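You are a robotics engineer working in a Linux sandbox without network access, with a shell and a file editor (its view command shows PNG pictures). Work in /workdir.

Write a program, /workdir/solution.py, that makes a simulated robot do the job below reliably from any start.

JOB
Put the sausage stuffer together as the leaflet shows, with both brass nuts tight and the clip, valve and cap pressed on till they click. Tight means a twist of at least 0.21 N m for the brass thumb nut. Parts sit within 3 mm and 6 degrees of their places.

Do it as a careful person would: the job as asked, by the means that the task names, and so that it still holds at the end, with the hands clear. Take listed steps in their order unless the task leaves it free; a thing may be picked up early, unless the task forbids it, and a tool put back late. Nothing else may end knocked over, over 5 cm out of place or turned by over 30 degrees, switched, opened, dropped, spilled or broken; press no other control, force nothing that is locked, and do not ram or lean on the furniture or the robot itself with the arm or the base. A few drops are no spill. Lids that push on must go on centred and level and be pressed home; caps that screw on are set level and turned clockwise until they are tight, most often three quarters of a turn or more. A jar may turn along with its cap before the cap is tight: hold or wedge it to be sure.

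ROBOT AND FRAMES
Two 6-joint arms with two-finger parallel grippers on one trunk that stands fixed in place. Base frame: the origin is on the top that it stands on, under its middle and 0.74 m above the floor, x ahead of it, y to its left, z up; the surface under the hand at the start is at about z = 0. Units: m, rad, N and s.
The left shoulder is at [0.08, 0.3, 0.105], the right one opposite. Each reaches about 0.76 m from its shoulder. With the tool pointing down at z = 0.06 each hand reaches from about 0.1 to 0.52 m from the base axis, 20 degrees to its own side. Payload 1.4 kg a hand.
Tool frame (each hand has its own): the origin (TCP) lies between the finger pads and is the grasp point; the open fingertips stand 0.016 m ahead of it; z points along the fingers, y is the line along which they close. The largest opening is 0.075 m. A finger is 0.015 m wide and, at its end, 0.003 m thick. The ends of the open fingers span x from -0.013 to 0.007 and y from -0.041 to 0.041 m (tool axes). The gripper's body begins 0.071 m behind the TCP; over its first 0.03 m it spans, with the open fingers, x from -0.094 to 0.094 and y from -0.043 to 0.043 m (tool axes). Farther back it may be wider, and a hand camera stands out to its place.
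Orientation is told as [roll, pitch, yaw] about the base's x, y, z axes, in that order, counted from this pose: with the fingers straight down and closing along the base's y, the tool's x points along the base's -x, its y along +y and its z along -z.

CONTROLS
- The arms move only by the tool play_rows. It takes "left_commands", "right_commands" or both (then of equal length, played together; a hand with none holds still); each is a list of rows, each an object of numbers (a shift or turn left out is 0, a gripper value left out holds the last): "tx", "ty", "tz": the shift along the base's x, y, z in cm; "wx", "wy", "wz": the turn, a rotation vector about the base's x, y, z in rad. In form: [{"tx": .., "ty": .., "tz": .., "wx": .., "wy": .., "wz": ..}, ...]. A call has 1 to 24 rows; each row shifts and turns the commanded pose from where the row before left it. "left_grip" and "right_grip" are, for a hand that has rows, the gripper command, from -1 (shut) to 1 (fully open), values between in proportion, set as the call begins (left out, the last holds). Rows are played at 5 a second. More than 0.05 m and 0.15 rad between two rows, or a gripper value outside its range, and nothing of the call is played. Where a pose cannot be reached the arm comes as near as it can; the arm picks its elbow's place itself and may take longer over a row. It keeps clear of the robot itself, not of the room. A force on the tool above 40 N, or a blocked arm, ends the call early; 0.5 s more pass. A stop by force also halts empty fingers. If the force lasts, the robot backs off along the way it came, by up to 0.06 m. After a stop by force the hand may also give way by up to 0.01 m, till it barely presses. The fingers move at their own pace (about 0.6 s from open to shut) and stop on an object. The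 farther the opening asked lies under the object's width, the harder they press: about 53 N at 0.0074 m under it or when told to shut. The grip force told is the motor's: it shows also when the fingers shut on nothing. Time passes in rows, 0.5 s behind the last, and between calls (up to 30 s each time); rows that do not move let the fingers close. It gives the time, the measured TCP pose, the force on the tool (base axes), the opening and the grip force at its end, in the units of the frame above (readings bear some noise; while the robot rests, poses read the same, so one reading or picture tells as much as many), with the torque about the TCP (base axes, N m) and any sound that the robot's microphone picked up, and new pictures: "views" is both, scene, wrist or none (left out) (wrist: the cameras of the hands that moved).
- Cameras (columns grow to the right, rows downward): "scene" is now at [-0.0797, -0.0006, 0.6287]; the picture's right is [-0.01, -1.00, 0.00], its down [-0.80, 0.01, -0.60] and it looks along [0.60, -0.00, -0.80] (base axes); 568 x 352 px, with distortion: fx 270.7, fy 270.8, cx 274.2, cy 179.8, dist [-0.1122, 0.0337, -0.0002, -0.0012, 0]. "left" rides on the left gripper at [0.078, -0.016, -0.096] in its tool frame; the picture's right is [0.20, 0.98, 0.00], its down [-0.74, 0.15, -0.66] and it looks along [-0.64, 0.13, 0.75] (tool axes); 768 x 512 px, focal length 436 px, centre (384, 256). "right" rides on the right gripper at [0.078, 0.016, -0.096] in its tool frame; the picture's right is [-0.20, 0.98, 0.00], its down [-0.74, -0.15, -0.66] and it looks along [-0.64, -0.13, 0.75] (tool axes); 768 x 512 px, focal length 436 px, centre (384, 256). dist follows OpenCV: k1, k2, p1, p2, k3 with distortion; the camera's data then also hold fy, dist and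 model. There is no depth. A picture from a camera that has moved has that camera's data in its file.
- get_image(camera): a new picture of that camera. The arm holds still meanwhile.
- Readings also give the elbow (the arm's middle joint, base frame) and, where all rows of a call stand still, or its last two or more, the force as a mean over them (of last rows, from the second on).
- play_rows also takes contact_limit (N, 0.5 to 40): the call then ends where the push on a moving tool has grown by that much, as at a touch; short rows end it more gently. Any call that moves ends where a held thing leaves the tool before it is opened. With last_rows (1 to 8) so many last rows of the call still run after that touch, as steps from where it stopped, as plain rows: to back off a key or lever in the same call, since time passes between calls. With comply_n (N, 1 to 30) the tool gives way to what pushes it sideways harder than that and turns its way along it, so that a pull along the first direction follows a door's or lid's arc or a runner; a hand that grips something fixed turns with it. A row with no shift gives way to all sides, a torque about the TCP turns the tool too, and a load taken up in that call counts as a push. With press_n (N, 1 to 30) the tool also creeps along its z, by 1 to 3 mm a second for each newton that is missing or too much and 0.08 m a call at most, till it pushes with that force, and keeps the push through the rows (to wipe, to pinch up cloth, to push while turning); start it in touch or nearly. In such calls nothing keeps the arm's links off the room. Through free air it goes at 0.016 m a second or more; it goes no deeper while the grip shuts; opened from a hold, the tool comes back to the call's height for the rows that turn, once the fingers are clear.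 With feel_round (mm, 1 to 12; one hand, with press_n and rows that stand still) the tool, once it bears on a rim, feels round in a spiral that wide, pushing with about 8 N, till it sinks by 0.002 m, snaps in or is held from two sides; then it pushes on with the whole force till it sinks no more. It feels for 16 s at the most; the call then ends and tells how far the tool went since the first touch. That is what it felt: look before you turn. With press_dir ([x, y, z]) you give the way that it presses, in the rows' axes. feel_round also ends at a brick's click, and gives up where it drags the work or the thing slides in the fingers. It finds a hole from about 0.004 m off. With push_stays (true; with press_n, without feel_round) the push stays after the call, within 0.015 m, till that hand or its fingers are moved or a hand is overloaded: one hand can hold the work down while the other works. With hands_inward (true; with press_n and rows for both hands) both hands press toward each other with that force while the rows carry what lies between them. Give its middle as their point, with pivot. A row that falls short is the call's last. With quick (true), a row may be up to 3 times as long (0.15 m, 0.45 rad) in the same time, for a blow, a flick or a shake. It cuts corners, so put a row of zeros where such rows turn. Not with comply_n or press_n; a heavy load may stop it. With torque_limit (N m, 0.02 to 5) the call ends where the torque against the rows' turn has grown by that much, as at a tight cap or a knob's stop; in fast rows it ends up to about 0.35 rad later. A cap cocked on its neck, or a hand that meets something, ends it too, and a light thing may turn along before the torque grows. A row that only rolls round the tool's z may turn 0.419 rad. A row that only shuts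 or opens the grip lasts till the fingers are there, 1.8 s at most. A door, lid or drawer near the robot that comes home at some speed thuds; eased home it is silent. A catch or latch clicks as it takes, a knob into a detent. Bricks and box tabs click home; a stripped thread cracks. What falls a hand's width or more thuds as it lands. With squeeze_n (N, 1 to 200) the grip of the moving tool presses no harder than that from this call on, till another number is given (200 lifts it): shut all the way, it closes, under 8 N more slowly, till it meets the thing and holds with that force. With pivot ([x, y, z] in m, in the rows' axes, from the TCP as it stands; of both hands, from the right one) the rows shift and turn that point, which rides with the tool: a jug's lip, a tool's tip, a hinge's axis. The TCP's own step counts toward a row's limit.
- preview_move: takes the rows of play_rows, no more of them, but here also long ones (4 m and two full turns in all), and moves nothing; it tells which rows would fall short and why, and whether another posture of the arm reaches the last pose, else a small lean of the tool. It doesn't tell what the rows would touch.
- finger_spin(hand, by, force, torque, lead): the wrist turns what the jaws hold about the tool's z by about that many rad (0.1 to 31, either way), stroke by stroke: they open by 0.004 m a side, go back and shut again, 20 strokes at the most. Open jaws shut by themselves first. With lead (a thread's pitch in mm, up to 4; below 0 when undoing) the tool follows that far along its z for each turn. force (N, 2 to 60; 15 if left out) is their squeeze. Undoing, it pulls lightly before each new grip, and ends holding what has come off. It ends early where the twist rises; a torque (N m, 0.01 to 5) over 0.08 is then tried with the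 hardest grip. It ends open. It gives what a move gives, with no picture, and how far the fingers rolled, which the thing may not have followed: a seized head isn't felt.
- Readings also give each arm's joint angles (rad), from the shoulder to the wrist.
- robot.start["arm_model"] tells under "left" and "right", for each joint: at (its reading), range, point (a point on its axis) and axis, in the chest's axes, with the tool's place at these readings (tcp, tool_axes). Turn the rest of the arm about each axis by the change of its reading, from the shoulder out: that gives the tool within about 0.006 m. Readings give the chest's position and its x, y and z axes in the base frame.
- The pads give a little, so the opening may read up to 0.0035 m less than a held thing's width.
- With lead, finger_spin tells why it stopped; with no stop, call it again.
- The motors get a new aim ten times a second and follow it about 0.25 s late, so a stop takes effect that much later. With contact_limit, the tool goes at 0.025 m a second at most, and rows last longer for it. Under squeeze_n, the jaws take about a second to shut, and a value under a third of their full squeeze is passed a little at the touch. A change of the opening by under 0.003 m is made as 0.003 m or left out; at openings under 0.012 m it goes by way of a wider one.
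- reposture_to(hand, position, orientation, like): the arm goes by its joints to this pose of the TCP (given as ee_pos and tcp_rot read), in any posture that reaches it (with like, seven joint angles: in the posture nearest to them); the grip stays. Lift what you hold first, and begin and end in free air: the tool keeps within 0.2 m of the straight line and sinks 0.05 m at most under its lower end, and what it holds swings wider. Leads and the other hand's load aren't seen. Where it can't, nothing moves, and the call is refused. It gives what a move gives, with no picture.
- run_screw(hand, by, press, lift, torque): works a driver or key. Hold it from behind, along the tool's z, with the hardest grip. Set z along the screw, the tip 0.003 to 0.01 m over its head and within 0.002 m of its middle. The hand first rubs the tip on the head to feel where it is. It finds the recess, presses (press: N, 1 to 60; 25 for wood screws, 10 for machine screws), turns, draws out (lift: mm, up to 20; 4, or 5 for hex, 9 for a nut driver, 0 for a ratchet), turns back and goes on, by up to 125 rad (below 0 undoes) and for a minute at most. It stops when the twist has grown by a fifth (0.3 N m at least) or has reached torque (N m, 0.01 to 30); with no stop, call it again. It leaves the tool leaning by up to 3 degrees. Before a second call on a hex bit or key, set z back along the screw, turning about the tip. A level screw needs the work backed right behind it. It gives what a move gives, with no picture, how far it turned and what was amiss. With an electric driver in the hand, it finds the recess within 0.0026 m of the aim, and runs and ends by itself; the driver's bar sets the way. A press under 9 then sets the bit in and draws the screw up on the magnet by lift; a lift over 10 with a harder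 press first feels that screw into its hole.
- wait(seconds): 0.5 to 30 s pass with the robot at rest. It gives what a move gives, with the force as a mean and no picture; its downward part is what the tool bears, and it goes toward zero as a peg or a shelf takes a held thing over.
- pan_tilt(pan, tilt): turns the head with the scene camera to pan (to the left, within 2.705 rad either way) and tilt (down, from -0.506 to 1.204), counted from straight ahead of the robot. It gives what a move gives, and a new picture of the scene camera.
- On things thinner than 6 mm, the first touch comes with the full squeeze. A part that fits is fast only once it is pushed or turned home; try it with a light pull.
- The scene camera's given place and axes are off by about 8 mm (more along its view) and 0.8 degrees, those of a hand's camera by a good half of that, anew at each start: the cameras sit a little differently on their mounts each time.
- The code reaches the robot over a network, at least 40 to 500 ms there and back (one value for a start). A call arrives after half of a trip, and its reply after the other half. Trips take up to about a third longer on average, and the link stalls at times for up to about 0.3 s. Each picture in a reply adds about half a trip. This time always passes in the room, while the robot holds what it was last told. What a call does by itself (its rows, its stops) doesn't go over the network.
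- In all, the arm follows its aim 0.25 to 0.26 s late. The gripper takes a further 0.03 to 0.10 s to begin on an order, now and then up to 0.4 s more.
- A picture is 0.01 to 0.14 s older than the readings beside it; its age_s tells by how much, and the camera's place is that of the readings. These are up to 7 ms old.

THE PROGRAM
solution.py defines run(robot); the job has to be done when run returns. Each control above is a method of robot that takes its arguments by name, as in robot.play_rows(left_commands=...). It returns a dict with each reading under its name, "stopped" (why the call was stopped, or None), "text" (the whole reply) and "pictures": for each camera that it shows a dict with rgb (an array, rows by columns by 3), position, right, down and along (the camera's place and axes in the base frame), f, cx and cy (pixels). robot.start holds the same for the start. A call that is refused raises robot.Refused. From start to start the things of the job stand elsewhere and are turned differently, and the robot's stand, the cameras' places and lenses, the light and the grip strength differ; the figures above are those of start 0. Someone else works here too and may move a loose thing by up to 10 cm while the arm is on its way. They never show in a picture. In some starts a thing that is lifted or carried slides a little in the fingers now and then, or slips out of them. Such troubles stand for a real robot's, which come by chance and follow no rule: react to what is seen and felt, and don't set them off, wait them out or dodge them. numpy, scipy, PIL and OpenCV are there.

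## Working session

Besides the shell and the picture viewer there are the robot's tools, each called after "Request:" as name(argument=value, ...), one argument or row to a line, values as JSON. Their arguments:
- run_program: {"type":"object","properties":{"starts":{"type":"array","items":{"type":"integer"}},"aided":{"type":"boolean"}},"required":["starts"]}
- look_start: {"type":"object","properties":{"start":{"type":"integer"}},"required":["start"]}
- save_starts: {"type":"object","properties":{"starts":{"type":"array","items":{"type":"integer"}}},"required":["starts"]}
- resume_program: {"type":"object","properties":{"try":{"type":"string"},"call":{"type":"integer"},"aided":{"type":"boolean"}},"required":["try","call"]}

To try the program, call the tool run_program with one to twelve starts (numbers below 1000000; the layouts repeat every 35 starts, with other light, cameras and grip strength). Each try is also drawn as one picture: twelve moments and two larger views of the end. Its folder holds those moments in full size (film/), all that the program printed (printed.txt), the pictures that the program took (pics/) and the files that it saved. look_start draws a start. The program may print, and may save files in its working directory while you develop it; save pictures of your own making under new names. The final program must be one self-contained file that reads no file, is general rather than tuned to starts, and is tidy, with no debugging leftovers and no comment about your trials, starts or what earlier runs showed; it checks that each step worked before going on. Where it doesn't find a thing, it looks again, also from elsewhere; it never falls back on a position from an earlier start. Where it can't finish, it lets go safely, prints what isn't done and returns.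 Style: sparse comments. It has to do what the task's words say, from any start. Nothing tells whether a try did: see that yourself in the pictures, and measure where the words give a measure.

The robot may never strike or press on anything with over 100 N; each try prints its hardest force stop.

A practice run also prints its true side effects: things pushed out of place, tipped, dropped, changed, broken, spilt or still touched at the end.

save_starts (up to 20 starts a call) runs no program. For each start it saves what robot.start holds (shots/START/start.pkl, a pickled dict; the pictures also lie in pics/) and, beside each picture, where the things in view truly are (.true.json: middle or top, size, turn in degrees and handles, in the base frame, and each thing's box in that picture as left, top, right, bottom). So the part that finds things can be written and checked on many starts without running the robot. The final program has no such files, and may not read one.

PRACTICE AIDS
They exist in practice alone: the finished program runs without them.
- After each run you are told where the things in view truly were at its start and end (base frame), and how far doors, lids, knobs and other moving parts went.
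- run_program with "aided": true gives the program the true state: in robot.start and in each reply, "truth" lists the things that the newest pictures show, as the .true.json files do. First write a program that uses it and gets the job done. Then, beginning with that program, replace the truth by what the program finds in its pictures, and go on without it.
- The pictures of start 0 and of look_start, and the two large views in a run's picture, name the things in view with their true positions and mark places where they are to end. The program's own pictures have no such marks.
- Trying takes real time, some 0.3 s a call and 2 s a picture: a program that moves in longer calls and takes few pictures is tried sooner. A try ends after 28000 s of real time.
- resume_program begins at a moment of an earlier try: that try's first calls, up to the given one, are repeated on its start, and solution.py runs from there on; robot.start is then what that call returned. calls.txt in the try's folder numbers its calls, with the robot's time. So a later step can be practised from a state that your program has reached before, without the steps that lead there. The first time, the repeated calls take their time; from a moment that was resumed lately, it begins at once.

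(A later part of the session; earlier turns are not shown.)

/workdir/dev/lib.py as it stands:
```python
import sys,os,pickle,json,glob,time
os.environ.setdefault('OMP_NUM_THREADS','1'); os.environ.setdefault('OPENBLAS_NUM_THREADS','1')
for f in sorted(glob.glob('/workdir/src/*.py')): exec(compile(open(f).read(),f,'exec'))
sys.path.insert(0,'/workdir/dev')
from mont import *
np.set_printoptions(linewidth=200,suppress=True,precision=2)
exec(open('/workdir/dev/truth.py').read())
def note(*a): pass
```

```bash
cd /workdir; cat src/m_handle.py
```

```text
# ---------------------------------------------------------------- handling parts

GENTLY = dict(contact_limit=12)


def travel(world, arm, goal, then=(), **options):
    """Takes a hand to a pose, provided that the robot will let it go on from there as planned."""
    for _ in range(4):
        path = plan_path(world, arm, goal)
        if arm.allowed(path) and (not len(then) or arm.allowed(path[::-1][::len(path) // 16 + 1][::-1] + list(then))):
            stopped = arm.cruise(path, **options)
            world.other(arm).crowded.clear()
            if stopped:
                raise Trouble(f'the {arm.name} arm was stopped on its way: {stopped}')
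            return
        if world.clearance(arm, np.array([goal, *then]), arm.width, ignore=world.bodies).min() < -5 * MM:
            break
    world.mishaps.append(then[0] if len(then) else goal)
    raise Trouble(f'the {arm.name} arm would meet the robot')


def park(world, arm):
    if norm(arm.angles - PARKED) > 0.2:
        travel(world, arm, forward(arm.side, PARKED))


def marks_of(body):
    points = body.shape.cloud
    return apply(body.T, points[np.linspace(0, len(points) - 1, 16).astype(int)])


def go_and_see(world, arm, marks, distance, **wishes):
    """Brings an arm's camera to where it shows the marks; False if there is no such place."""
    for _ in range(3):
        view = plan_view(world, arm, marks, distance, **wishes)
        if view is None:
            break
        try:
            travel(world, arm, view)
            return True
        except Trouble as trouble:
            note('no view', trouble)
            arm.crowded.append(inverse(arm.side, view))
    return False


def line_up(world, body, hold, centre):
    """Takes in that the pads have centred a part and turned its faces flat against them."""
    arm, site, across = hold.arm, hold.site, body.local[1, :3]
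    rows, misses, widths = [np.r_[across, np.cross(centre, across)]], [-apply(body.local, centre)[1]], [0.3 * MM]
    for direction, half in ((np.cross(site.axis, EZ), site.half_length), (EZ, site.half_height)):
        if half > 2 and body.kind != 'horn' and not site.rough:
            direction = hold.turn[:3, :3] @ direction
            rows.append(np.r_[0, 0, 0, np.cross(direction, across)])
            misses.append(-direction @ across)
            widths.append(1.2 * DEG)
    rows = np.array(rows) / np.array(widths)[:, None]
    world.belief.absorb(arm.calibration.guess().inverse() @ body.guess(), rows.T @ rows,
                        rows.T @ np.divide(misses, widths))


def take_hold(world, body, hold):
    """Makes a part ride with the hand that has closed on it."""
    arm, centre = hold.arm, apply(hold.turn, np.multiply(hold.site.centre, MM))
    body.origin, body.rivals = body.T if body.parent is None else body.origin, []
    body.put(body.guess(), 0, arm.calibration)
    lever = adjoint(pose(centre, inv(body.local)[:3, :3]))
    body.loosen(lever @ (spread(2, 15) if hold.site.rough else spread((0.5, 2, 0.5), (3, 1.5, 3))) @ lever.T)
    line_up(world, body, hold, centre)
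    arm.held, arm.grasped, arm.held_width = body, centre, arm.width
    arm.changed_load()


def check_held(world, arm, shift=1.0, turn=2.5):
    """Looks at the part in a hand, allowing for it having slid between the pads."""
    if arm.empty:
        raise Trouble(f'the {arm.held.kind} has slipped out')
    arm.held.loosen(arm.sliding(shift, turn))
    world.look(arm, arm.held)


def approach_gap(world, arm, tool, opening):
    way = np.array([backed(tool, d) for d in (0, 0.006, 0.012, 0.02, 0.035)])
    return world.clearance(arm, way, opening).min() + world.daring


def best_opening(world, arm, tool, width):
    """The opening that leaves most room on both sides of the fingers."""
    openings = np.minimum(width + np.array([NARROW, 0.01, 0.014, 0.02, 0.028]), FULL_OPENING)
    return max(openings, key=lambda jaws: min(approach_gap(world, arm, tool, jaws), 7 * MM) - 0.02 * jaws)


def reach_round(world, body, hold, onward):
    """Puts the open fingers round a part, correcting the aim from ever closer looks."""
    arm, planned = hold.arm, body.T @ hold.tool
    park(world, world.other(arm))
    opening = best_opening(world, arm, planned, hold.site.width * MM)
    travel(world, arm, backed(planned, APPROACH), [planned, shifted(planned, onward)], **arm.jaws(opening))
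    for distance in (NEAR, 0.012):
        body.loosen(body.upright_spread((0.7, 0.7, 0.1), (0.1, 0.1, 1)))
        if body not in world.look(arm, body):
            raise Missing(body)
        if distance == NEAR and body.parent is None:
            Finder(world, world.latest, arm.camera).review(body)
        goal = body.T @ hold.tool
        note('pick', body.kind, twist_between(planned, goal), 'opening', opening / MM)
        if (norm(goal[:3, 3] - planned[:3, 3]) > 10 * MM or norm(twist_between(planned, goal)[3:]) > 15 * DEG
                or approach_gap(world, arm, goal, opening) < 0.3 * MM or reach_cost(arm, goal[None], 1) == np.inf):
            raise Trouble(f'the {body.kind} lies otherwise than planned for')
        arm.settle(backed(goal, distance), within=distance / 8, tries=2, **({} if distance == NEAR else GENTLY))
    arm.glide(goal, 0.004, **GENTLY)
    arm.settle(goal, within=1.3 * MM, tries=2, **GENTLY)
    note('at grasp', arm.miss(goal, np.zeros(3)) @ goal[:3, :3] / MM)
    if norm(arm.miss(goal, np.zeros(3))) > 3 * MM:
        world.mishaps.append(goal)
        raise Trouble(f'the fingers did not get round the {body.kind}')
    return opening


def grasp(world, body, hold, onward):
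    arm, opening = hold.arm, reach_round(world, body, hold, onward)
    arm.grip(0)
    note('width', arm.width / MM, hold.site.width)
    least = 5 if hold.site.rough else max(hold.site.width - 4.5, 1)
    if not least < arm.width / MM < hold.site.width + 2.5:
        arm.grip(opening)
        raise Trouble(f'the fingers did not close on the {body.kind}')
    take_hold(world, body, hold)


def pick(world, body, hold):
    arm, lift = hold.arm, lift_for(world, body)
    grasp(world, body, hold, lift)
    stopped = arm.glide(shifted(arm.T, lift), 0.006)
    if stopped:
        raise Trouble(f'the {body.kind} did not come up: {stopped}')
    check_held(world, arm, 0.5, 2)


def best_place(world, arm, rise, *choices):
    """The best pose to put the held part at, from the first of some sets of poses that has any."""
    grip = Grip(inv(arm.held.local)[None], np.array([arm.width]), np.zeros(1))
    for places in (all_alike(arm.held, places) for places in choices):
        row = cheapest(Holds(world, arm, arm.held, grip, places, rise, False))[2]
        if row is not None:
            return places[row]
    raise Trouble(f'the {arm.held.kind} cannot be put there as it is held')


def let_go(world, arm, parent=None):
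    """Opens a hand as far as there is room and draws it back."""
    body = arm.held
    body.put(body.guess(), body.upright_spread(0.6, 1.2), parent)
    arm.held = None
    way = np.array([backed(arm.T, d) for d in (0, 0.012, 0.04)])
    openings = np.minimum(arm.width + np.array([0.016, 0.011, 0.007, 0.0045]), FULL_OPENING)
    roomy = [jaws for jaws in openings if world.clearance(arm, way, jaws, ignore=(body,)).min() > 1.5 * MM]
    arm.grip(roomy[0] if roomy else openings[-1])
    arm.changed_load()
    arm.retreat(way[2], 0.004)


def put_down(world, arm, *choices):
    """Stands the held part on the best of some free places."""
    park(world, world.other(arm))
    body, T = arm.held, best_place(world, arm, 0.03 * EZ, *choices)
    world.mishaps.append(T @ inv(body.local))
    travel(world, arm, shifted(T, 0.03 * EZ) @ inv(body.local))
    check_held(world, arm)
    arm.settle(shifted(T, 0.008 * EZ) @ inv(body.local), within=2 * MM, tries=2, **GENTLY)
    for _ in range(3):
        arm.glide(shifted(T, -0.001 * EZ) @ inv(body.local), 0.003, contact_limit=8)
        note('put down', (body.T - T)[:3, 3] / MM)
        if (abs(body.middle - apply(T, body.shape.mesh.centre)) < (0.01, 0.01, 0.003)).all():
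            break
        check_held(world, arm, 2, 4)
    else:
        if body.middle[2] - apply(T, body.shape.mesh.centre)[2] > 0.008:
            raise Trouble(f'something is in the way of the {body.kind}')
    world.mishaps.pop()
    let_go(world, arm)
    rest_on_table(world, body)
    if body not in world.look(arm, body):
        raise Missing(body)


def rest_on_table(world, body):
    """Takes in that a part has settled on the table in the nearest of its resting poses."""
    up = body.T[2, :3]
    ways = [rest @ turn for rest in body.shape.rests for turn in body.shape.alike]
    rest = max(ways, key=lambda T: T[2, :3] @ up)
    if body.shape.round and abs(rest[2, 2]) < 0.9:
        rest = rest @ pose(R=rz(swing(up * (1, 1, 0), rest[2, :3])[2]))
    fall = swing(body.T[:3, :3] @ rest[2, :3], EZ)
    level, board = turned(body.T, fall, body.middle), world['board']
    on_board = board.known and (abs(apply(inv(board.T), body.middle)) < board.shape.corners.max(0))[:2].all()
    level[2, 3] = rest[2, 3] + 0.01 * (on_board and level[2, 3] - rest[2, 3] > 0.006)
    body.loosen(body.upright_spread((1.5, 1.5, 1), 3) * (1 + norm(fall) / (12 * DEG)) ** 2)
    world.belief.tie(body.guess(), level, body.upright_spread((300, 300, 0.3), (0.4, 0.4, 300)))


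def watch(world, arm, step, way):
    """Brings the other hand's camera to where it shows a seat from the side, clear of a hand's way."""
    observer, mouth = world.other(arm), apply(step.seat, step.nose) + step.entry * step.out
    marks = np.r_[marks_of(step.body)[::2], mouth + 0.012 * ALL_ROUND[::3, 0]]
    for berth in (0.045, 0.08):
        if not go_and_see(world, observer, marks, 0.22, unlike=[mouth - arm.camera.T[:3, 3]], subject=step.body,
                          others=[arm.T, *way], berth=berth):
            break
        if arm.allowed(way):
            return True
        arm.crowded.clear()
    park(world, observer)
    return False


def withdraw(arm, step):
    arm.retreat(shifted(arm.T, max(step.entry + 0.01 - step.height, 0) * step.out), 0.003, contact_limit=15)


class Insertion:
    """Guides a held part onto its seat, watched by both hands' cameras."""

    def __init__(self, world, arm, step):
        self.world, self.arm, self.step, self.body = world, arm, step, step.body
        self.turn = step.turn if step.engaged else inv(step.seat) @ best_place(world, arm, step.rise, step.seat)
        self.watched = False

    def goal(self, height, aside=0):
        return shifted(self.step.seat @ self.turn, height * self.step.out + aside) @ inv(self.body.local)

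    @property
    def nose(self):
        return apply(self.body.local @ inv(self.turn), self.step.nose)

    @property
    def home(self):
        if self.step.clicks:
            return self.step.clicked or self.step.seated()
        return self.step.height < (12 if self.body.kind == 'nut' else 5) * MM

    def look(self):
        if self.arm.held and self.arm.empty:
            raise Trouble(f'the {self.body.kind} has slipped out')
        cameras = (self.arm, self.world.other(self.arm))[:1 + self.watched]
        focus = self.body, self.step.parent, *self.world.riders(self.body)
        seen = [self.body in self.world.look(arm, *focus) for arm in cameras]
        note('look', self.step.name, self.step.error())
        return any(seen)

    def unsettle(self):
        for base in self.world.known:
            if self.step.parent.rides_on(base):
                base.loosen(base.upright_spread((0.2, 0.2, 0.03), (0.05, 0.05, 3 if base.kind == 'piston' else 0.3)))

    def touched(self):
        """Looks again, allowing for the arm, the part and the work having given way."""
        self.arm.calibration.bend()
        self.body.loosen(self.arm.sliding(0.3, 1))
        self.unsettle()
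        self.look()

    def check_hold(self):
        world, arm, tools = self.world, self.arm, np.array([self.goal(0), self.goal(max(self.step.height, 0))])
        gap = world.clearance(arm, tools, arm.width, others=[forward(-arm.side, PARKED)], taper=30).min()
        if gap < -2.5 * MM or arm.calibration.room(inverse(arm.side, tools)).min() < -0.05:
            raise Trouble(f'the {self.body.kind} has moved too far in the fingers')

    def hover(self):
        """Brings the part well above its seat, as it may have slid on the way, and the other camera beside it."""
        world, arm, step = self.world, self.arm, self.step
        way = [self.goal(0), backed(self.goal(0), 0.04)]
        if not step.engaged:
            tops = np.array([self.goal(step.entry + height) for height in (0.03, 0.02, 0.012)])
            park(world, world.other(arm))
            roomy = (reach_cost(arm, tops[:, None]) < 1) & (world.clearance(arm, tops, arm.width) > 5 * MM)
            travel(world, arm, tops[np.argmax(roomy | (False, False, True))], way)
        check_held(world, arm)
        self.watched = watch(world, arm, step, way)
        self.look()

    def coax(self, strokes, centre=0):
        """Rubs the nose in a widening spiral over what it has met, till it sinks."""
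        arm, step, effort = self.arm, self.step, 3
        sunk = min(step.height, step.entry) - 0.6 * step.dip - 1.5 * MM
        for k in range(strokes):
            goal = self.goal(step.height, centre + 0.17 * MM * k * rot(0.8 * k * step.out) @ step.seat[:3, 0])
            miss = arm.miss(goal, self.nose)
            pull = effort * miss / max(norm(miss), 1 * MM)
            stopped = arm.lean(arm.calibration.reading_for(goal) + arm.bias, pull - step.bearing * step.out, self.nose)
            note('   rub', k, miss @ step.seat[:3, :3] / MM, effort, step.error(), arm.force @ step.seat[:3, :3])
            if stopped or step.clicked or step.height < sunk:
                break
            effort = np.clip(effort + np.clip(1.5 * arm.miss(goal, self.nose) @ unit(miss) / MM - 0.5, -2, 1.5), 0, 9)
        arm.relax()
        self.touched()
        note('coaxed', k, step.error())

    def enter(self):
        """Lines the part up and lowers it a little way in, feeling for the opening if it misses."""
        arm, step = self.arm, self.step
        for attempt in range(5):
            arm.settle(self.goal(step.entry + 0.007, step.aside), self.nose, 2 * MM, 2, **GENTLY)
            if not self.look():
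                self.body.loosen(arm.sliding(4, 8))
                if not self.look():
                    raise Trouble(f'the {self.body.kind} does not show in the hand')
            self.check_hold()
            arm.glide(self.goal(step.entry + 0.003, step.aside), 0.002, **GENTLY)
            self.look()
            stopped = arm.glide(self.goal(step.entry - step.dip - 2 * MM, step.aside / 3), 0.0015, contact_limit=7)
            self.touched()
            note('probe', bool(stopped), 'in by', (step.entry - step.height) / MM)
            if not (step.engaged or step.clicked):
                self.coax(22 if attempt else 12)
            if step.engaged or step.clicked:
                return
        raise Trouble(f'the {self.body.kind} does not go in')

    def slide(self):
        """Pushes the part lightly toward its seat, coaxing it past what stops it on the way."""
        arm, step, stalls = self.arm, self.step, 0
        while not step.clicked:
            before = step.height
            stopped = arm.glide(self.goal(-1.5 * MM), 0.003, contact_limit=10)
            self.touched()
            note('slid', bool(stopped))
            if self.body.kind == 'nut' or (step.height < 6 * MM if step.push else step.seated()):
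                break
            if step.height > before - 2 * MM:
                stalls += 1
                if stalls > (3 if step.height > 8 * MM else 1):
                    break
                self.check_hold()
                self.coax(20, -arm.miss(self.goal(step.height), self.nose) * (stalls == 2))

    def press(self):
        """Pushes harder and harder, up to the step's force or a click."""
        arm, step, base = self.arm, self.step, self.arm.aim
        if step.clicked or not step.push:
            return
        for force in np.arange(6, 1.4 * step.push, 5):
            stopped = arm.lean(base, -force * step.out, self.nose)
            note('pressed', force, arm.force, step.error())
            if stopped or step.clicked or arm.force @ step.out > step.push:
                break
        arm.relax()
        self.touched()

    def run(self):
        """Gives whether the part is seen, or was heard, to be on its seat once the hand has let go."""
        world, step = self.world, self.step
        self.hover()
        step.tried = True
        for again in (True, False):
            if not step.engaged:
                try:
                    self.enter()
                except Trouble:
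                    world.mishaps.append(self.goal(0))
                    withdraw(self.arm, step)
                    raise
            self.slide()
            self.press()
            if self.home or not again:
                break
            withdraw(self.arm, step)
        let_go(world, self.arm, step.parent)
        self.body.loosen(self.body.upright_spread((0.5, 0.5, 2), 1))
        if step.clicked:
            step.lock()
        self.unsettle()
        if not self.look() and not step.clicked:
            raise Missing(self.body)
        return step.clicked if step.clicks else step.seated()


class Screwing:
    """Turns a nut down its post in strokes about the upright, with the hand leaning as it has to."""

    TURNS = rz(-np.arange(48) * 7.5 * DEG)
    OPENING, SQUEEZE, DRAG, TIGHT = 0.038, 18, 0.17, 0.33

    def __init__(self, world, step):
        self.world, self.step, self.nut = world, step, step.body
        self.arm, self.tools = self.longest_stroke()

    def on_axis(self, height):
        return shifted(self.step.seat, height * self.step.out)

    def longest_stroke(self):
        """The arm and the tool poses, in the seat's frame, of the best clockwise stroke."""
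        world, grasps, options = self.world, grasps_of(self.nut.shape, False), []
        leans = np.round(np.arctan2(grasps.poses[:, 1, 2], -grasps.poses[:, 2, 2]) / DEG)
        lowest = placed_balls(grasps.poses, hand_balls(30))[..., 2].min(1)
        for arm, lean in itertools.product(world.arms, np.unique(leans[abs(leans) < 75])):
            usable = np.flatnonzero((leans == lean) & (lowest > 3 * MM))
            if not len(usable):
                continue
            k = usable[grasps.costs[usable].argmin()]
            tools = pose(R=self.TURNS) @ grasps.poses[k]
            placed, parked = self.on_axis(0) @ tools, [forward(-arm.side, PARKED)]
            good = arm.calibration.room(inverse(arm.side, np.stack([placed, shifted(placed, 0.012 * EZ)]))).min(0) > 0.1
            good &= mishap_cost(world, placed) < 1.5
            if good.any():
                good[good] = world.clearance(arm, placed[good], self.OPENING, ignore=[self.nut], others=parked,
                                             taper=30) > 2 * MM
            runs = ndimage.label(np.tile(good, 2))[0]
            if runs.any():
                run = np.flatnonzero(runs == np.bincount(runs)[1:].argmax() + 1)[:24] % len(tools)
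                options.append((len(run) - 0.7 * grasps.costs[k], arm, tools[run]))
                note('stroke option', arm.name, lean, len(run), grasps.costs[k])
        if not options or max(len(option[2]) for option in options) < 5:
            raise Trouble('there is no room to turn the nut')
        return max(options, key=lambda option: option[0])[1:]

    def progress(self, tools):
        return np.argmin([norm(twist_between(self.arm.T, T)[3:]) for T in tools])

    def swing_to(self, index):
        """Takes the open fingers round the nut to a pose of the stroke."""
        arm, tools = self.arm, self.on_axis(max(self.step.height, 0)) @ self.tools
        way = np.linspace(self.progress(tools), index, abs(self.progress(tools) - index) + 1).astype(int)
        if arm.follow(shifted(tools[way], 1 * MM * EZ), wait=2, rest=1, **arm.jaws(self.OPENING)):
            raise Trouble('the hand was stopped on its way round the nut')
        if norm(arm.miss(tools[index], np.zeros(3))) > 2.5 * MM:
            arm.settle(tools[index], within=2 * MM, tries=2)

    def take(self, squeeze):
        """Grips the nut at the start of a stroke and gives the stroke's poses."""
        self.swing_to(0)
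        self.arm.grip(0, squeeze)
        if abs(self.arm.width - 0.0275) > 3 * MM:
            raise Trouble('the fingers did not close on the nut')
        return self.on_axis(max(self.step.height, 0) - 0.5 * MM) @ self.tools

    def twist(self, tools):
        """Turns through some poses and gives the twist that is left standing; None if the turn was cut short."""
        stopped = self.arm.follow(tools, free=False, rest=3)
        note('turned', self.progress(self.on_axis(0) @ self.tools), 'torque', self.arm.torque, 'force', self.arm.force, 'width', self.arm.width / MM)
        return None if stopped else self.arm.torque @ self.step.out

    def measure(self):
        self.nut.loosen(spread((0.1, 0.1, 1), 0.1))
        self.arm.calibration.bend()
        self.world.look(self.arm, self.nut, self.step.parent)
        note('look', self.step.error(), [t['centre'] + [t['yaw']] for t in DEV['reply'].get('truth', []) if 'nut' in t['name']])

    def run_down(self):
        """Turns with a light grip, which slips when the nut has landed."""
        for count in range(int(12 * len(self.TURNS) / len(self.tools))):
            twist = self.twist(self.take(self.SQUEEZE))
            dragging = twist is None or twist > self.DRAG
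            if dragging or count % 2:
                self.measure()
            if self.step.height < (3 if dragging else 1) * MM:
                return
        raise Trouble('the nut does not run down its thread')

    def tighten(self):
        """Turns with the full grip, bit by bit, and lets go while the twist stands."""
        for _ in range(int(3 * len(self.TURNS) / len(self.tools))):
            tools, firm = self.take(200), 0
            for k in range(1, len(tools), 3):
                twist = self.twist(tools[k:k + 3])
                if twist is None:
                    break
                firm = firm + 1 if twist > self.TIGHT else 0
                if firm == 2:
                    self.arm.grip(self.OPENING)
                    return
        raise Trouble('the nut does not get tight')

    def run(self):
        world, arm, step = self.world, self.arm, self.step
        door = arm.calibration.room(inverse(arm.side, backed(step.seat @ self.tools, APPROACH))).argmax()
        self.nut.put(step.parent.guess() @ (inv(step.parent.T) @ self.on_axis(step.height)), spread(0.5, 0.5), step.parent)
        reach_round(world, self.nut, Hold(arm, self.tools[door], self.nut.shape.sites[0], np.eye(4)), 0 * EZ)
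        try:
            self.run_down()
            self.tighten()
        finally:
            self.swing_to(door)
            arm.glide(backed(arm.T, 0.04), 0.006)
        self.measure()
        return step.seated()
```

```bash
cd /workdir; cat src/n_job.py; cat dev/hooks.py
```

```text
# ---------------------------------------------------------------- the job

ATTEMPTS = 20


def overlook(world, data=None, leniency=0):
    """Checks with the head's camera what has been moved, and looks for the big things."""
    picture = Picture(data or world.call('get_image', camera='scene')['pictures']['scene'])
    for body in world.known:
        if world.vacated(picture, world.head, body):
            world.lose(body)
    scan(world, picture, world.head, leniency)


def look_about(world, arm, *focus, leniency=0):
    found = world.look(arm, *focus)
    for body in set(focus) - found:
        world.lose(body)
    scan(world, world.latest, arm.camera, leniency, found)


def visit(world, marks, distance, **wishes):
    """Shows some marks to the camera of the nearer arm, or else of the other one; gives that arm."""
    def effort(arm):
        return norm(marks.mean(0) - shoulder(arm.side)) + 0.1 * (norm(arm.angles - PARKED) < 0.2)

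    for arm in sorted(world.arms, key=effort):
        park(world, world.other(arm))
        if go_and_see(world, arm, marks, distance, **wishes):
            return arm
    return None


def likeliest_spot(world):
    """Where on the table, of all that has not been seen well, a missing part most likely lies."""
    frame, leaflet = world['frame'], world['leaflet']
    x, y = GROUND[..., 0], GROUND[..., 1] - frame.known * frame.middle[1]
    likely = np.exp(-((x - 0.37) / 0.3) ** 4 - (y / 0.45) ** 4) * (x > 0.07) * (world.relief < TALL_HEIGHT)
    for side in (1, -1):
        likely[norm((GROUND - shoulder(side))[..., :2]) < 0.07] = 0
    for body, middle, size in ((frame, (0, -0.045), (0.09, 0.105)), (leaflet, (0, 0.15), (0.18, 0.15))):
        if body.known:
            likely[(abs(apply(inv(body.T), GROUND)[..., :2] - middle) < size).all(-1)] *= 0.03
    interest = ndimage.gaussian_filter(world.unseen * likely, 5) * (likely > 0.04)
    for body in world.bodies:
        bumps = [weight * np.exp(-(norm(GROUND - spot) / 0.06) ** 2) for spot, weight in body.glimpses
                 if not body.known and not any(other.covers(spot) for other in world.known)]
        interest += np.max([0 * likely, *bumps], 0) * np.sqrt(likely)
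    for spot, _ in world.searched:
        interest *= 1 - 0.7 * np.exp(-(norm(GROUND - spot) / 0.09) ** 2)
    return GROUND.reshape(-1, 3)[interest.argmax()]


def search(world, leniency):
    dropped = any(body.step.tried and not body.known for body in world.parts[1:])
    at_work = dropped and world['frame'].known and len(world.searched) % 4 == 0
    spot = apply(world['frame'].T, 0.1 * EZ) if at_work else likeliest_spot(world)
    before = [sight for place, sight in world.searched if norm(place - spot) < 0.1]
    arm = visit(world, spot + 0.06 * ALL_ROUND[::3, 0], 0.3, unlike=before[-2:])
    note('search', spot, arm and arm.name)
    if arm:
        look_about(world, arm, leniency=leniency)
    world.searched.append((spot, spot - arm.camera.T[:3, 3] if arm else -EZ))


def inspect(world, body, leniency=0):
    """Looks at a body from another side, to make plain where and how it lies."""
    body.inspections += 1
    arm = visit(world, marks_of(body), max(0.16 + body.shape.mesh.radius, world.floor + 0.1),
                unlike=body.sights[-4:], subject=body)
    note('inspect', body.kind, arm and arm.name)
    if arm:
        look_about(world, arm, body, leniency=leniency)


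def explore(world, wanted, views):
    """Looks about until the wanted bodies have been found and all finds have been confirmed."""
    for count in range(views):
        doubtful = [body for body in world.known if body.doubtful and body.inspections < 3]
        missing, leniency = not all(body.known for body in wanted), np.clip(count / 10 - 1.5, 0, 1)
        if missing and (not doubtful or count < 8 or count % 3 == 0):
            search(world, leniency)
        elif doubtful:
            inspect(world, min(doubtful, key=lambda body: min(norm(body.middle - a.T[:3, 3]) for a in world.arms)),
                    leniency)
        else:
            break


def anchor(world, arm):
    """Shows the frame to an arm's camera, which tells how far the arm is from its readings."""
    frame, tried = world['frame'], []
    park(world, world.other(arm))
    while frame.known and len(tried) < 4 and go_and_see(world, arm, marks_of(frame), 0.33, unlike=tried, subject=frame):
        tried.append(frame.middle - arm.camera.T[:3, 3])
        if world.measure(world.picture(arm), arm.camera, frame, False):
            look_about(world, arm)
            return


def first_look(world, pictures):
    for arm in world.arms:
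        world.find_mount(arm, pictures[arm.name])
    overlook(world, pictures['scene'])


def survey(world):
    """Finds the frame, ties both arms to it and looks for the parts."""
    for arm in world.arms:
        park(world, arm)
    overlook(world)
    explore(world, [world['frame']], 0 if world['frame'].known else 12)
    for arm in world.arms:
        anchor(world, arm)
    explore(world, world.parts, 45)
    return True


def cramped(world, arm):
    tool = arm.T[None]
    return min(world.clearance(arm, tool, arm.width, arm.load)[0], world.altitude(tool, arm.width, arm.load)[0] / 2) < 0.01


def set_aside(world, arm):
    """Puts the held part on the table, as gently as the hold on it allows."""
    body = arm.held
    if body.step.engaged:
        withdraw(arm, body.step)
    if cramped(world, arm):
        arm.retreat(shifted(arm.T, lift_for(world, body)), 0.005, **GENTLY)
    flat = resting_poses(body.shape, free_spots(world, body), body.shape.rests)
    flat = flat if body.kind in HOLDERS else np.r_[flat, [body.origin]]
    tilted = np.array([way for T in flat for way in ways_to_leave(body, T)])
    put_down(world, arm, flat, tilted, shifted(tilted, 0.015 * EZ), shifted(tilted, 0.04 * EZ))


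def clear_hands(world):
    """Leaves both hands empty and off the work, whatever went wrong."""
    for arm in world.arms:
        body, step = arm.held, arm.held and arm.held.step
        if body and arm.empty:
            world.lose(body)
            arm.held = None
        elif body and (step.clicked or step.engaged and step.height < max(step.entry - 0.01, 3 * MM)):
            let_go(world, arm, step.parent)
        elif body:
            set_aside(world, arm)
        if cramped(world, arm):
            arm.retreat(backed(arm.T, 0.03), **GENTLY)


def insert(world, arm, step):
    """Seats the held part; a round one is tried from other sides before it is given up."""
    for again in (True, True, False):
        try:
            return Insertion(world, arm, step).run()
        except Trouble as trouble:
            note('TROUBLE in hand', trouble)
            if not (again and step.body.shape.round and arm.held) or arm.empty or step.engaged:
                raise


def carry_out(world, step, move, nudge):
    arm = move.hold.arm
    if nudge:
        grasp(world, move.body, move.hold, 0 * EZ)
    else:
        pick(world, move.body, move.hold)
    if move.stopover is None:
        return insert(world, arm, step) and step.body.kind != 'nut'
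    put_down(world, arm, move.stopover)
    return False


def advance(world, step):
    """Makes one move toward a step; gives whether the step is done."""
    if step.clicked:
        step.lock()
        return True
    overlook(world)
    explore(world, world.parts, 6)
    explore(world, (step.parent, step.body), 30)
    for body in (step.parent, step.body):
        if not body.known:
            raise Trouble(f'the {body.kind} is nowhere to be seen')
    if step.body.kind == 'nut' and step.engaged:
        return Screwing(world, step).run()
    if step.tried and step.seated() and not step.clicks:
        step.body.put(step.body.guess(), 0, step.parent)
        return True
    nudge = plan_nudge(world, step.body, step.seat) if step.engaged else None
    move = nudge or plan_move(world, step.body, step.seat, step.rise)
    if move is None:
        world.daring = min(world.daring + 1.5 * MM, 3 * MM)
        raise Trouble(f'there is no way to take the {step.name}')
    note('move', move.body.kind, move.hold.arm.name, move.stopover is not None, 'rough' * move.hold.site.rough)
    tool = move.body.T @ move.hold.tool
    try:
        return carry_out(world, step, move, nudge)
    except Trouble:
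        world.mishaps.append(tool)
        raise


def persist(world, task, *subject):
    """Goes on with a task, from empty hands and through setbacks, until it says that it is done."""
    setback = None
    for _ in range(ATTEMPTS):
        try:
            clear_hands(world)
            if task(world, *subject):
                return
        except (Trouble, np.linalg.LinAlgError) as trouble:
            note('TROUBLE', trouble)
            setback = trouble
            if isinstance(trouble, Missing):
                world.lose(trouble.body)
            for body in (step.body for step in subject):
                body.sights, body.inspections = body.sights[-1:], 0
    raise Trouble(setback or 'the part would not stay on its seat')


def do_step(world, step):
    world.step, world.daring, step.body.fitted = step, 0, False
    persist(world, advance, step)
    step.body.fitted = True


def sight_valve(world):
    """Finds from the valve how far the piston was turned while the valve was pressed in."""
    piston, valve, tried = world['piston'], world['valve'], []
    piston.loosen(piston.upright_spread(0.1, (0.1, 0.1, 8)))
    for _ in range(3):
        arm = visit(world, marks_of(valve), 0.18, unlike=tried, subject=valve)
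        if arm is None or valve in world.look(arm, piston, valve):
            break
        tried.append(valve.middle - arm.camera.T[:3, 3])
    note('piston', piston.step.error())
    return True


def stand_back(world):
    for arm in world.arms:
        park(world, arm)
    return True


def assemble(world, steps):
    first_look(world, world.robot.start['pictures'])
    persist(world, survey)
    piston = world['piston']
    for step in steps:
        do_step(world, step)
        if step.parent is piston:
            persist(world, sight_valve)
            if not piston.step.seated():
                do_step(world, piston.step)


def run(robot):
    world = World(robot)
    steps = leaflet_steps(world)
    try:
        assemble(world, steps)
    except Trouble as trouble:
        print(f'Not done, as {trouble}:', ', '.join(step.name for step in steps if not step.body.fitted))
    try:
        persist(world, stand_back)
    except Trouble as trouble:
        print(f'The hands could not be cleared, as {trouble}')


# ================================================================ dev hooks
import pickle, resource, time, traceback, base64, zlib, io
np.set_printoptions(linewidth=220, suppress=True, precision=2)
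DEV = dict(calls=0, log=[], looks=[], out=None, time=0, world=None)


def note(*items):
    if DEV.get('held') is not None:
        return DEV['held'].append(items)
    text = []
    if items[0] == 'rivals' and not items[2]:
        return
    if items[0] == 'candidate':
        items = ('      cand', items[1].kind, items[2], 'shown', items[3], 'apart', items[4], apply(items[5].camera.T @ items[2].T, items[1].shape.mesh.centre) / MM)
    for x in items:
        if isinstance(x, np.ndarray) and x.shape == (6,):
            x = '[%.1f %.1f %.1f | %.1f %.1f %.1f]' % (*x[:3] / MM, *x[3:] / DEG)
        elif isinstance(x, (float, np.floating)):
            x = '%.2f' % x
        text.append(str(x))
    if DEV['out']:
        DEV['out'].write('#%d %.0fs %s\n' % (DEV['calls'], DEV['time'], ' '.join(text)))
        DEV['out'].flush()


class Recorder:
    def __init__(self, robot):
        self.robot, self.start, self.Refused = robot, robot.start, robot.Refused
        if CONFIG.get('state'):
            self.start = dict(robot.start, pictures={c: robot.get_image(camera=c)['pictures'][c] for c in ('left', 'right', 'scene')})
        self.keep('start', {}, self.start)

    def keep(self, name, kw, reply):
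        slim = dict(reply)
        slim['pictures'] = {k: {a: b for a, b in v.items() if a != 'rgb'} for k, v in reply.get('pictures', {}).items()}
        DEV['log'].append((DEV['calls'], name, kw, slim))
        things = reply.get('truth') or []
        for t in things['things'] if isinstance(things, dict) else things:
            DEV.setdefault('truth', {})[t['name'], t['centre'][0] > 0 and 'nut' in t['name'] and tuple(np.round(t['centre'], 2))] = t
        DEV['time'], DEV['reply'] = reply.get('time_s', DEV['time']), reply

    def __getattr__(self, name):
        def call(**kw):
            reply = getattr(self.robot, name)(**kw)
            DEV['calls'] += 1
            self.keep(name, kw, reply)
            odd = [t for t in reply["text"].splitlines() if not t.startswith(("stops so far", 'left_', 'right_', 'left joi', 'right joi', 'time_s', 'chest', 'head', 'every row', 'stops so far'))]
            if odd and name != 'get_image':
                note('   reply:', re.sub('; the commanded pose now[^/]*', '', ' / '.join(odd))[:300])
            return reply
        return call


def snapshot(world):
    state = dict(P=world.belief.P, calls=DEV['calls'], relief=world.relief, head=world.head.local, arms=[], bodies=[],
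                 grids=(world.unseen.astype(np.float16), world.clutter.astype(np.float16), world.paper), locked=[b.locked for b in world.bodies], more=[(b.rivals, b.sights[:1] + b.sights[1:][-30:], b.ghosts, b.origin) for b in world.bodies])
    owners = [a.calibration for a in world.arms] + world.bodies
    for a in world.arms:
        state['arms'].append((a.calibration.values, a.calibration.q, a.calibration.slack, a.camera.local, a.aim, a.bias,
                              a.table_tone, a.doubt, world.bodies.index(a.held) if a.held else None,
                              getattr(a, 'grasped', None)))
    for b in world.bodies:
        state['bodies'].append((b.local, owners.index(b.parent) if b.parent else None, b.known, b.fitted))
    return pickle.loads(pickle.dumps(state))


def checkpoint(world, name):
    pickle.dump(snapshot(world), open('state_%04d_%s.pkl' % (DEV['calls'], name.replace(' ', '_')), 'wb'))


_look = World.look
world_relief = lambda w: w.relief


def _logged_look(self, arm, *focus):
    before = snapshot(self)
    found = _look(self, arm, *focus)
    before['P'], before['relief'], before['grids'] = before['P'].astype(np.float32), world_relief(self), None
    DEV['looks'].append((DEV['calls'], arm.name, [self.bodies.index(b) for b in focus], before,
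                         dict(snapshot(self), P=None, grids=None, relief=before['relief']), [a.width for a in self.arms]))
    return found


World.look = _logged_look


def restore(world, state):
    owners = [a.calibration for a in world.arms] + world.bodies
    world.belief.P, world.relief, world.head.local, DEV['calls'] = state['P'], state.get('relief', world.relief), state['head'], state['calls']
    for a, s in zip(world.arms, state['arms']):
        (a.calibration.values, a.calibration.q, a.calibration.slack, a.camera.local, a.aim, a.bias, a.table_tone,
         a.doubt, held, a.grasped) = s
        a.calibration.cached = None
        a.held = None if held is None else world.bodies[held]
    for b, (b.local, parent, b.known, b.fitted) in zip(world.bodies, state['bodies']):
        b.parent = None if parent is None else owners[parent]
    for b, locked in zip(world.bodies, state.get('locked', [b.fitted and b.kind in ('clip', 'valve', 'cap') for b in world.bodies])):
        b.locked = locked
    if state.get('grids'):
        world.unseen, world.clutter, world.paper = state['grids'][0].astype(float), state['grids'][1].astype(float), state['grids'][2]
    for b, more in zip(world.bodies, state.get('more', [([], [EX, EY], [], None)] * 20)):
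        b.rivals, b.sights, b.ghosts, b.origin = [list(m) for m in more[:3]] + [more[3]]


_measure = World.measure
Sighting.__str__ = lambda s: 'sup %.2f col %.2f len %d sur %.1f' % (s.support, s.colour, s.length, s.surprise)


def _logged_measure(self, picture, camera, body, in_focus):
    before, DEV['held'] = body.T, []
    try:
        there = _measure(self, picture, camera, body, in_focus)
    finally:
        held, DEV['held'] = DEV['held'], None
    for items in held:
        if items[-1] or not there:
            note(*items[:3], 'LOOSE' if items[3] else '', twist_between(before, body.T) if there else '')
    return there


World.measure = _logged_measure


_do_step, _run, _survey, _sight_valve = do_step, run, survey, sight_valve
if CONFIG.get('state'):
    first_look = lambda *a: None
ATTEMPTS = int(CONFIG.get('setbacks', ATTEMPTS))


def sight_valve(world):
    return _sight_valve(world) if DEV.get('begun') else True


def do_step(world, step):
    if step.body.fitted and not (step.body.kind == 'piston' and DEV.get('begun')):
        return
    DEV['begun'] = True
    checkpoint(world, step.name)
    if step.name == CONFIG.get('stop'):
        raise KeyboardInterrupt
    note('=====', step.name)
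    _do_step(world, step)


def survey(world):
    DEV['world'] = world
    if CONFIG.get('state'):
        restore(world, pickle.loads(zlib.decompress(base64.b64decode(CONFIG['state']))))
        DEV['calls'] += 3
    else:
        _survey(world)
        DEV['survey'] = 'survey %.0fs %d views' % (DEV['time'], len(DEV['looks']))
        report = []
        for b in world.bodies:
            ts = [t for t in DEV.get('truth', {}).values() if TN.get(t['name']) == b.kind]
            if not b.known:
                report.append(b.kind + ':NONE')
            elif ts:
                t = min(ts, key=lambda t: norm(b.middle - t['centre']))
                Ts = truth_poses(t)[1]
                d, a = norm(b.middle - apply(Ts[0], b.shape.mesh.centre)) / MM, min(b.shape.angle_between(b.T, T) for T in Ts) / DEG
                note('found', b.kind, b.middle / MM, d, a, len(b.rivals), not b.doubtful)
                if d > (14 if b.kind != 'leaflet' else 40) or a > (6 if len(Ts) == 1 else 20) or b.doubtful:
                    report.append('%s:%.0fmm/%.0fdeg/r%d' % (b.kind, d, a, len(b.rivals)))
        print(DEV['survey'], *report)
    for body in world.parts[1:]:
        if body.step.name in CONFIG.get('skip', ()):
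            body.fitted = True
    return True


def run(robot):
    DEV['out'] = open('log.txt', 'w')
    t0 = time.time()
    try:
        _run(Recorder(robot))
    except KeyboardInterrupt:
        pass
    except Exception:
        note(traceback.format_exc())
        print(traceback.format_exc().splitlines()[-1])
    print('calls', DEV['calls'], 'robot %.0fs real %.0fs cpu %.0fs' % (DEV['time'], time.time() - t0, time.process_time()),
          'MB', resource.getrusage(0).ru_maxrss >> 10)
    checkpoint(DEV['world'], 'end')
    pickle.dump(DEV['log'], open('log.pkl', 'wb'))
    pickle.dump(DEV['looks'], open('looks.pkl', 'wb'))
```

```bash
cd /workdir; cat dev/runs.py | head -120; cat dev/l.sh; ls runs/035_start12 runs/035_start22 runs/035_start16
```

```text
exec(open('/workdir/dev/lib.py').read())
_h=open('/workdir/dev/hooks.py').read(); DEV={}
exec(_h[_h.index('def restore'):_h.index('_measure = World')])
def rundir(n):
    if '.' in n: return '/workdir/runs/%03d_start%s'%(int(n.split('.')[0]),n.split('.')[1])
    return glob.glob('/workdir/runs/%s*'%n)[0]
class Run:
    class Refused(Exception): pass
    def __init__(s,n):
        s.d=rundir(n); s.log=pickle.load(open(s.d+'/log.pkl','rb')); s.k=0
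        files=sorted(glob.glob(s.d+'/pics/*.png'),key=lambda f:int(os.path.basename(f).split('_')[0])); s.files={}
        by={}
        for f in files: by.setdefault(os.path.basename(f)[:-4].split('_')[1],[]).append((f,json.load(open(f[:-4]+'.json'))))
        for c,name,kw,r in s.log:
            for cam,p in r['pictures'].items():
                while by.get(cam):
                    f,j=by[cam].pop(0)
                    if abs(np.array(j['position'])-p['position']).max()<1e-6 and abs(np.array(j['along'])-p['along']).max()<1e-6: s.files[c,cam]=f; break
        s.byc={c:(name,kw,r) for c,name,kw,r in s.log}
        s.start=s.reply(0)
        if not s.start['pictures']: s.start['pictures']=pickle.load(open('/workdir/shots/0/start.pkl','rb'))['pictures']
        if os.path.exists(s.d+'/looks.pkl'): s.looks={l[0]:l for l in pickle.load(open(s.d+'/looks.pkl','rb'))}
    def reply(s,c):
        r=dict(s.byc[c][2]); r['pictures']={cam:dict(p,rgb=cv2.imread(s.files[c,cam])[...,::-1]) for cam,p in r['pictures'].items()}; return r
    def __getattr__(s,name):
        if name not in ('play_rows','get_image','pan_tilt','wait'): raise AttributeError(name)
        def call(**kw):
            s.k+=1; assert s.log[s.k][1]==name,(s.k,name); return s.reply(s.log[s.k][0])
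        return call
    def world(s,c,after=True):
        """world, arm and picture of the look at call c"""
        _,name,focus,st0,st1,widths=s.looks[c]; w=World(s)
        restore(w,pickle.loads(pickle.dumps(dict(st1 if after else st0,P=st0['P'].astype(float)))))
        for a,x in zip(w.arms,widths): a.width=x
        arm=w.arms[name=='right']; pic=Picture(s.reply(c)['pictures'][name],arm.table_tone)
        if not arm.held: pic.blank(pic.silhouette(hand_mesh(arm.gap_mm),inv(arm.camera.local)))
        w.focus=[w.bodies[i] for i in focus]
        return w,arm,pic
    def overlay(s,c,kinds=None,size=(700,470),full=False,plain=False,gain=1.3):
        w,arm,pic=s.world(c); V=inv(arm.camera.T)
        bs=[b for b in w.bodies if b.known and (b.kind in kinds if kinds else full or b in w.focus)]
        items=[(b.shape.mesh,V@b.T) for b in bs]; bl=w.blockers(arm.camera.T)
        box=(0,0,*pic.size) if full else None
        if not full:
            px=Edges(pic,*items[0],[]).pixels if not kinds else np.concatenate([Edges(pic,m,T,[]).pixels for b,(m,T) in zip(bs,items) if b.kind==kinds[0]])
            if not kinds: px=Edges(pic,w.focus[0].shape.mesh,V@w.focus[0].T,[]).pixels
            box=(*(px.min(0)-25),*(px.max(0)+25)) if len(px) else None
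        return show(pic,[] if plain else items,size,gain,False,bl,box)
def state(n,name='end',width=None):
    R=Run(n); w=World(R); restore(w,pickle.load(open(glob.glob(R.d+'/state_*%s.pkl'%name)[0],'rb')))
    c=int(os.path.basename(glob.glob(R.d+'/state_*%s.pkl'%name)[0]).split('_')[1])
    for k in range(c,-1,-1):
        if k in R.byc and 'left_width' in R.byc[k][2]: break
    for a in w.arms: a.width=R.byc[k][2][a.name+'_width']
    return R,w
#!/bin/bash
# l.sh RUN [from-pattern] [all]
if [[ $1 == *.* ]]; then f=$(printf /workdir/runs/%03d_start%s/log.txt ${1%.*} ${1#*.}); else f=$(ls -d /workdir/runs/$1*|head -1)/log.txt; fi
if [ -n "$3" ]; then cat $f; else grep -v "saw \|found \|^ *\^\|^ *~\|^    [a-zA-Z_]" $f; fi | sed -n "/${2:-.}/,\$p" | sed 's/File "solution.py", //' | cut -c1-170
runs/035_start12:
calls.txt
film.png
log.pkl
log.txt
printed.txt
solution.py
state_0097_drip_pan.pkl
state_0153_barrel.pkl
state_0200_horn.pkl
state_0563_clip.pkl
state_0619_piston.pkl
state_0674_valve.pkl
state_0820_piston.pkl
state_0890_yoke.pkl
state_0954_first_nut.pkl
state_1096_second_nut.pkl
state_1244_rod.pkl
state_1875_end.pkl

runs/035_start16:
calls.txt
film.png
log.pkl
log.txt
printed.txt
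solution.py
state_0345_drip_pan.pkl
state_1078_barrel.pkl
state_1237_horn.pkl
state_4213_end.pkl

runs/035_start22:
calls.txt
film.png
log.pkl
log.txt
looks.pkl
printed.txt
solution.py
state_0147_drip_pan.pkl
state_0193_barrel.pkl
state_0296_end.pkl
```

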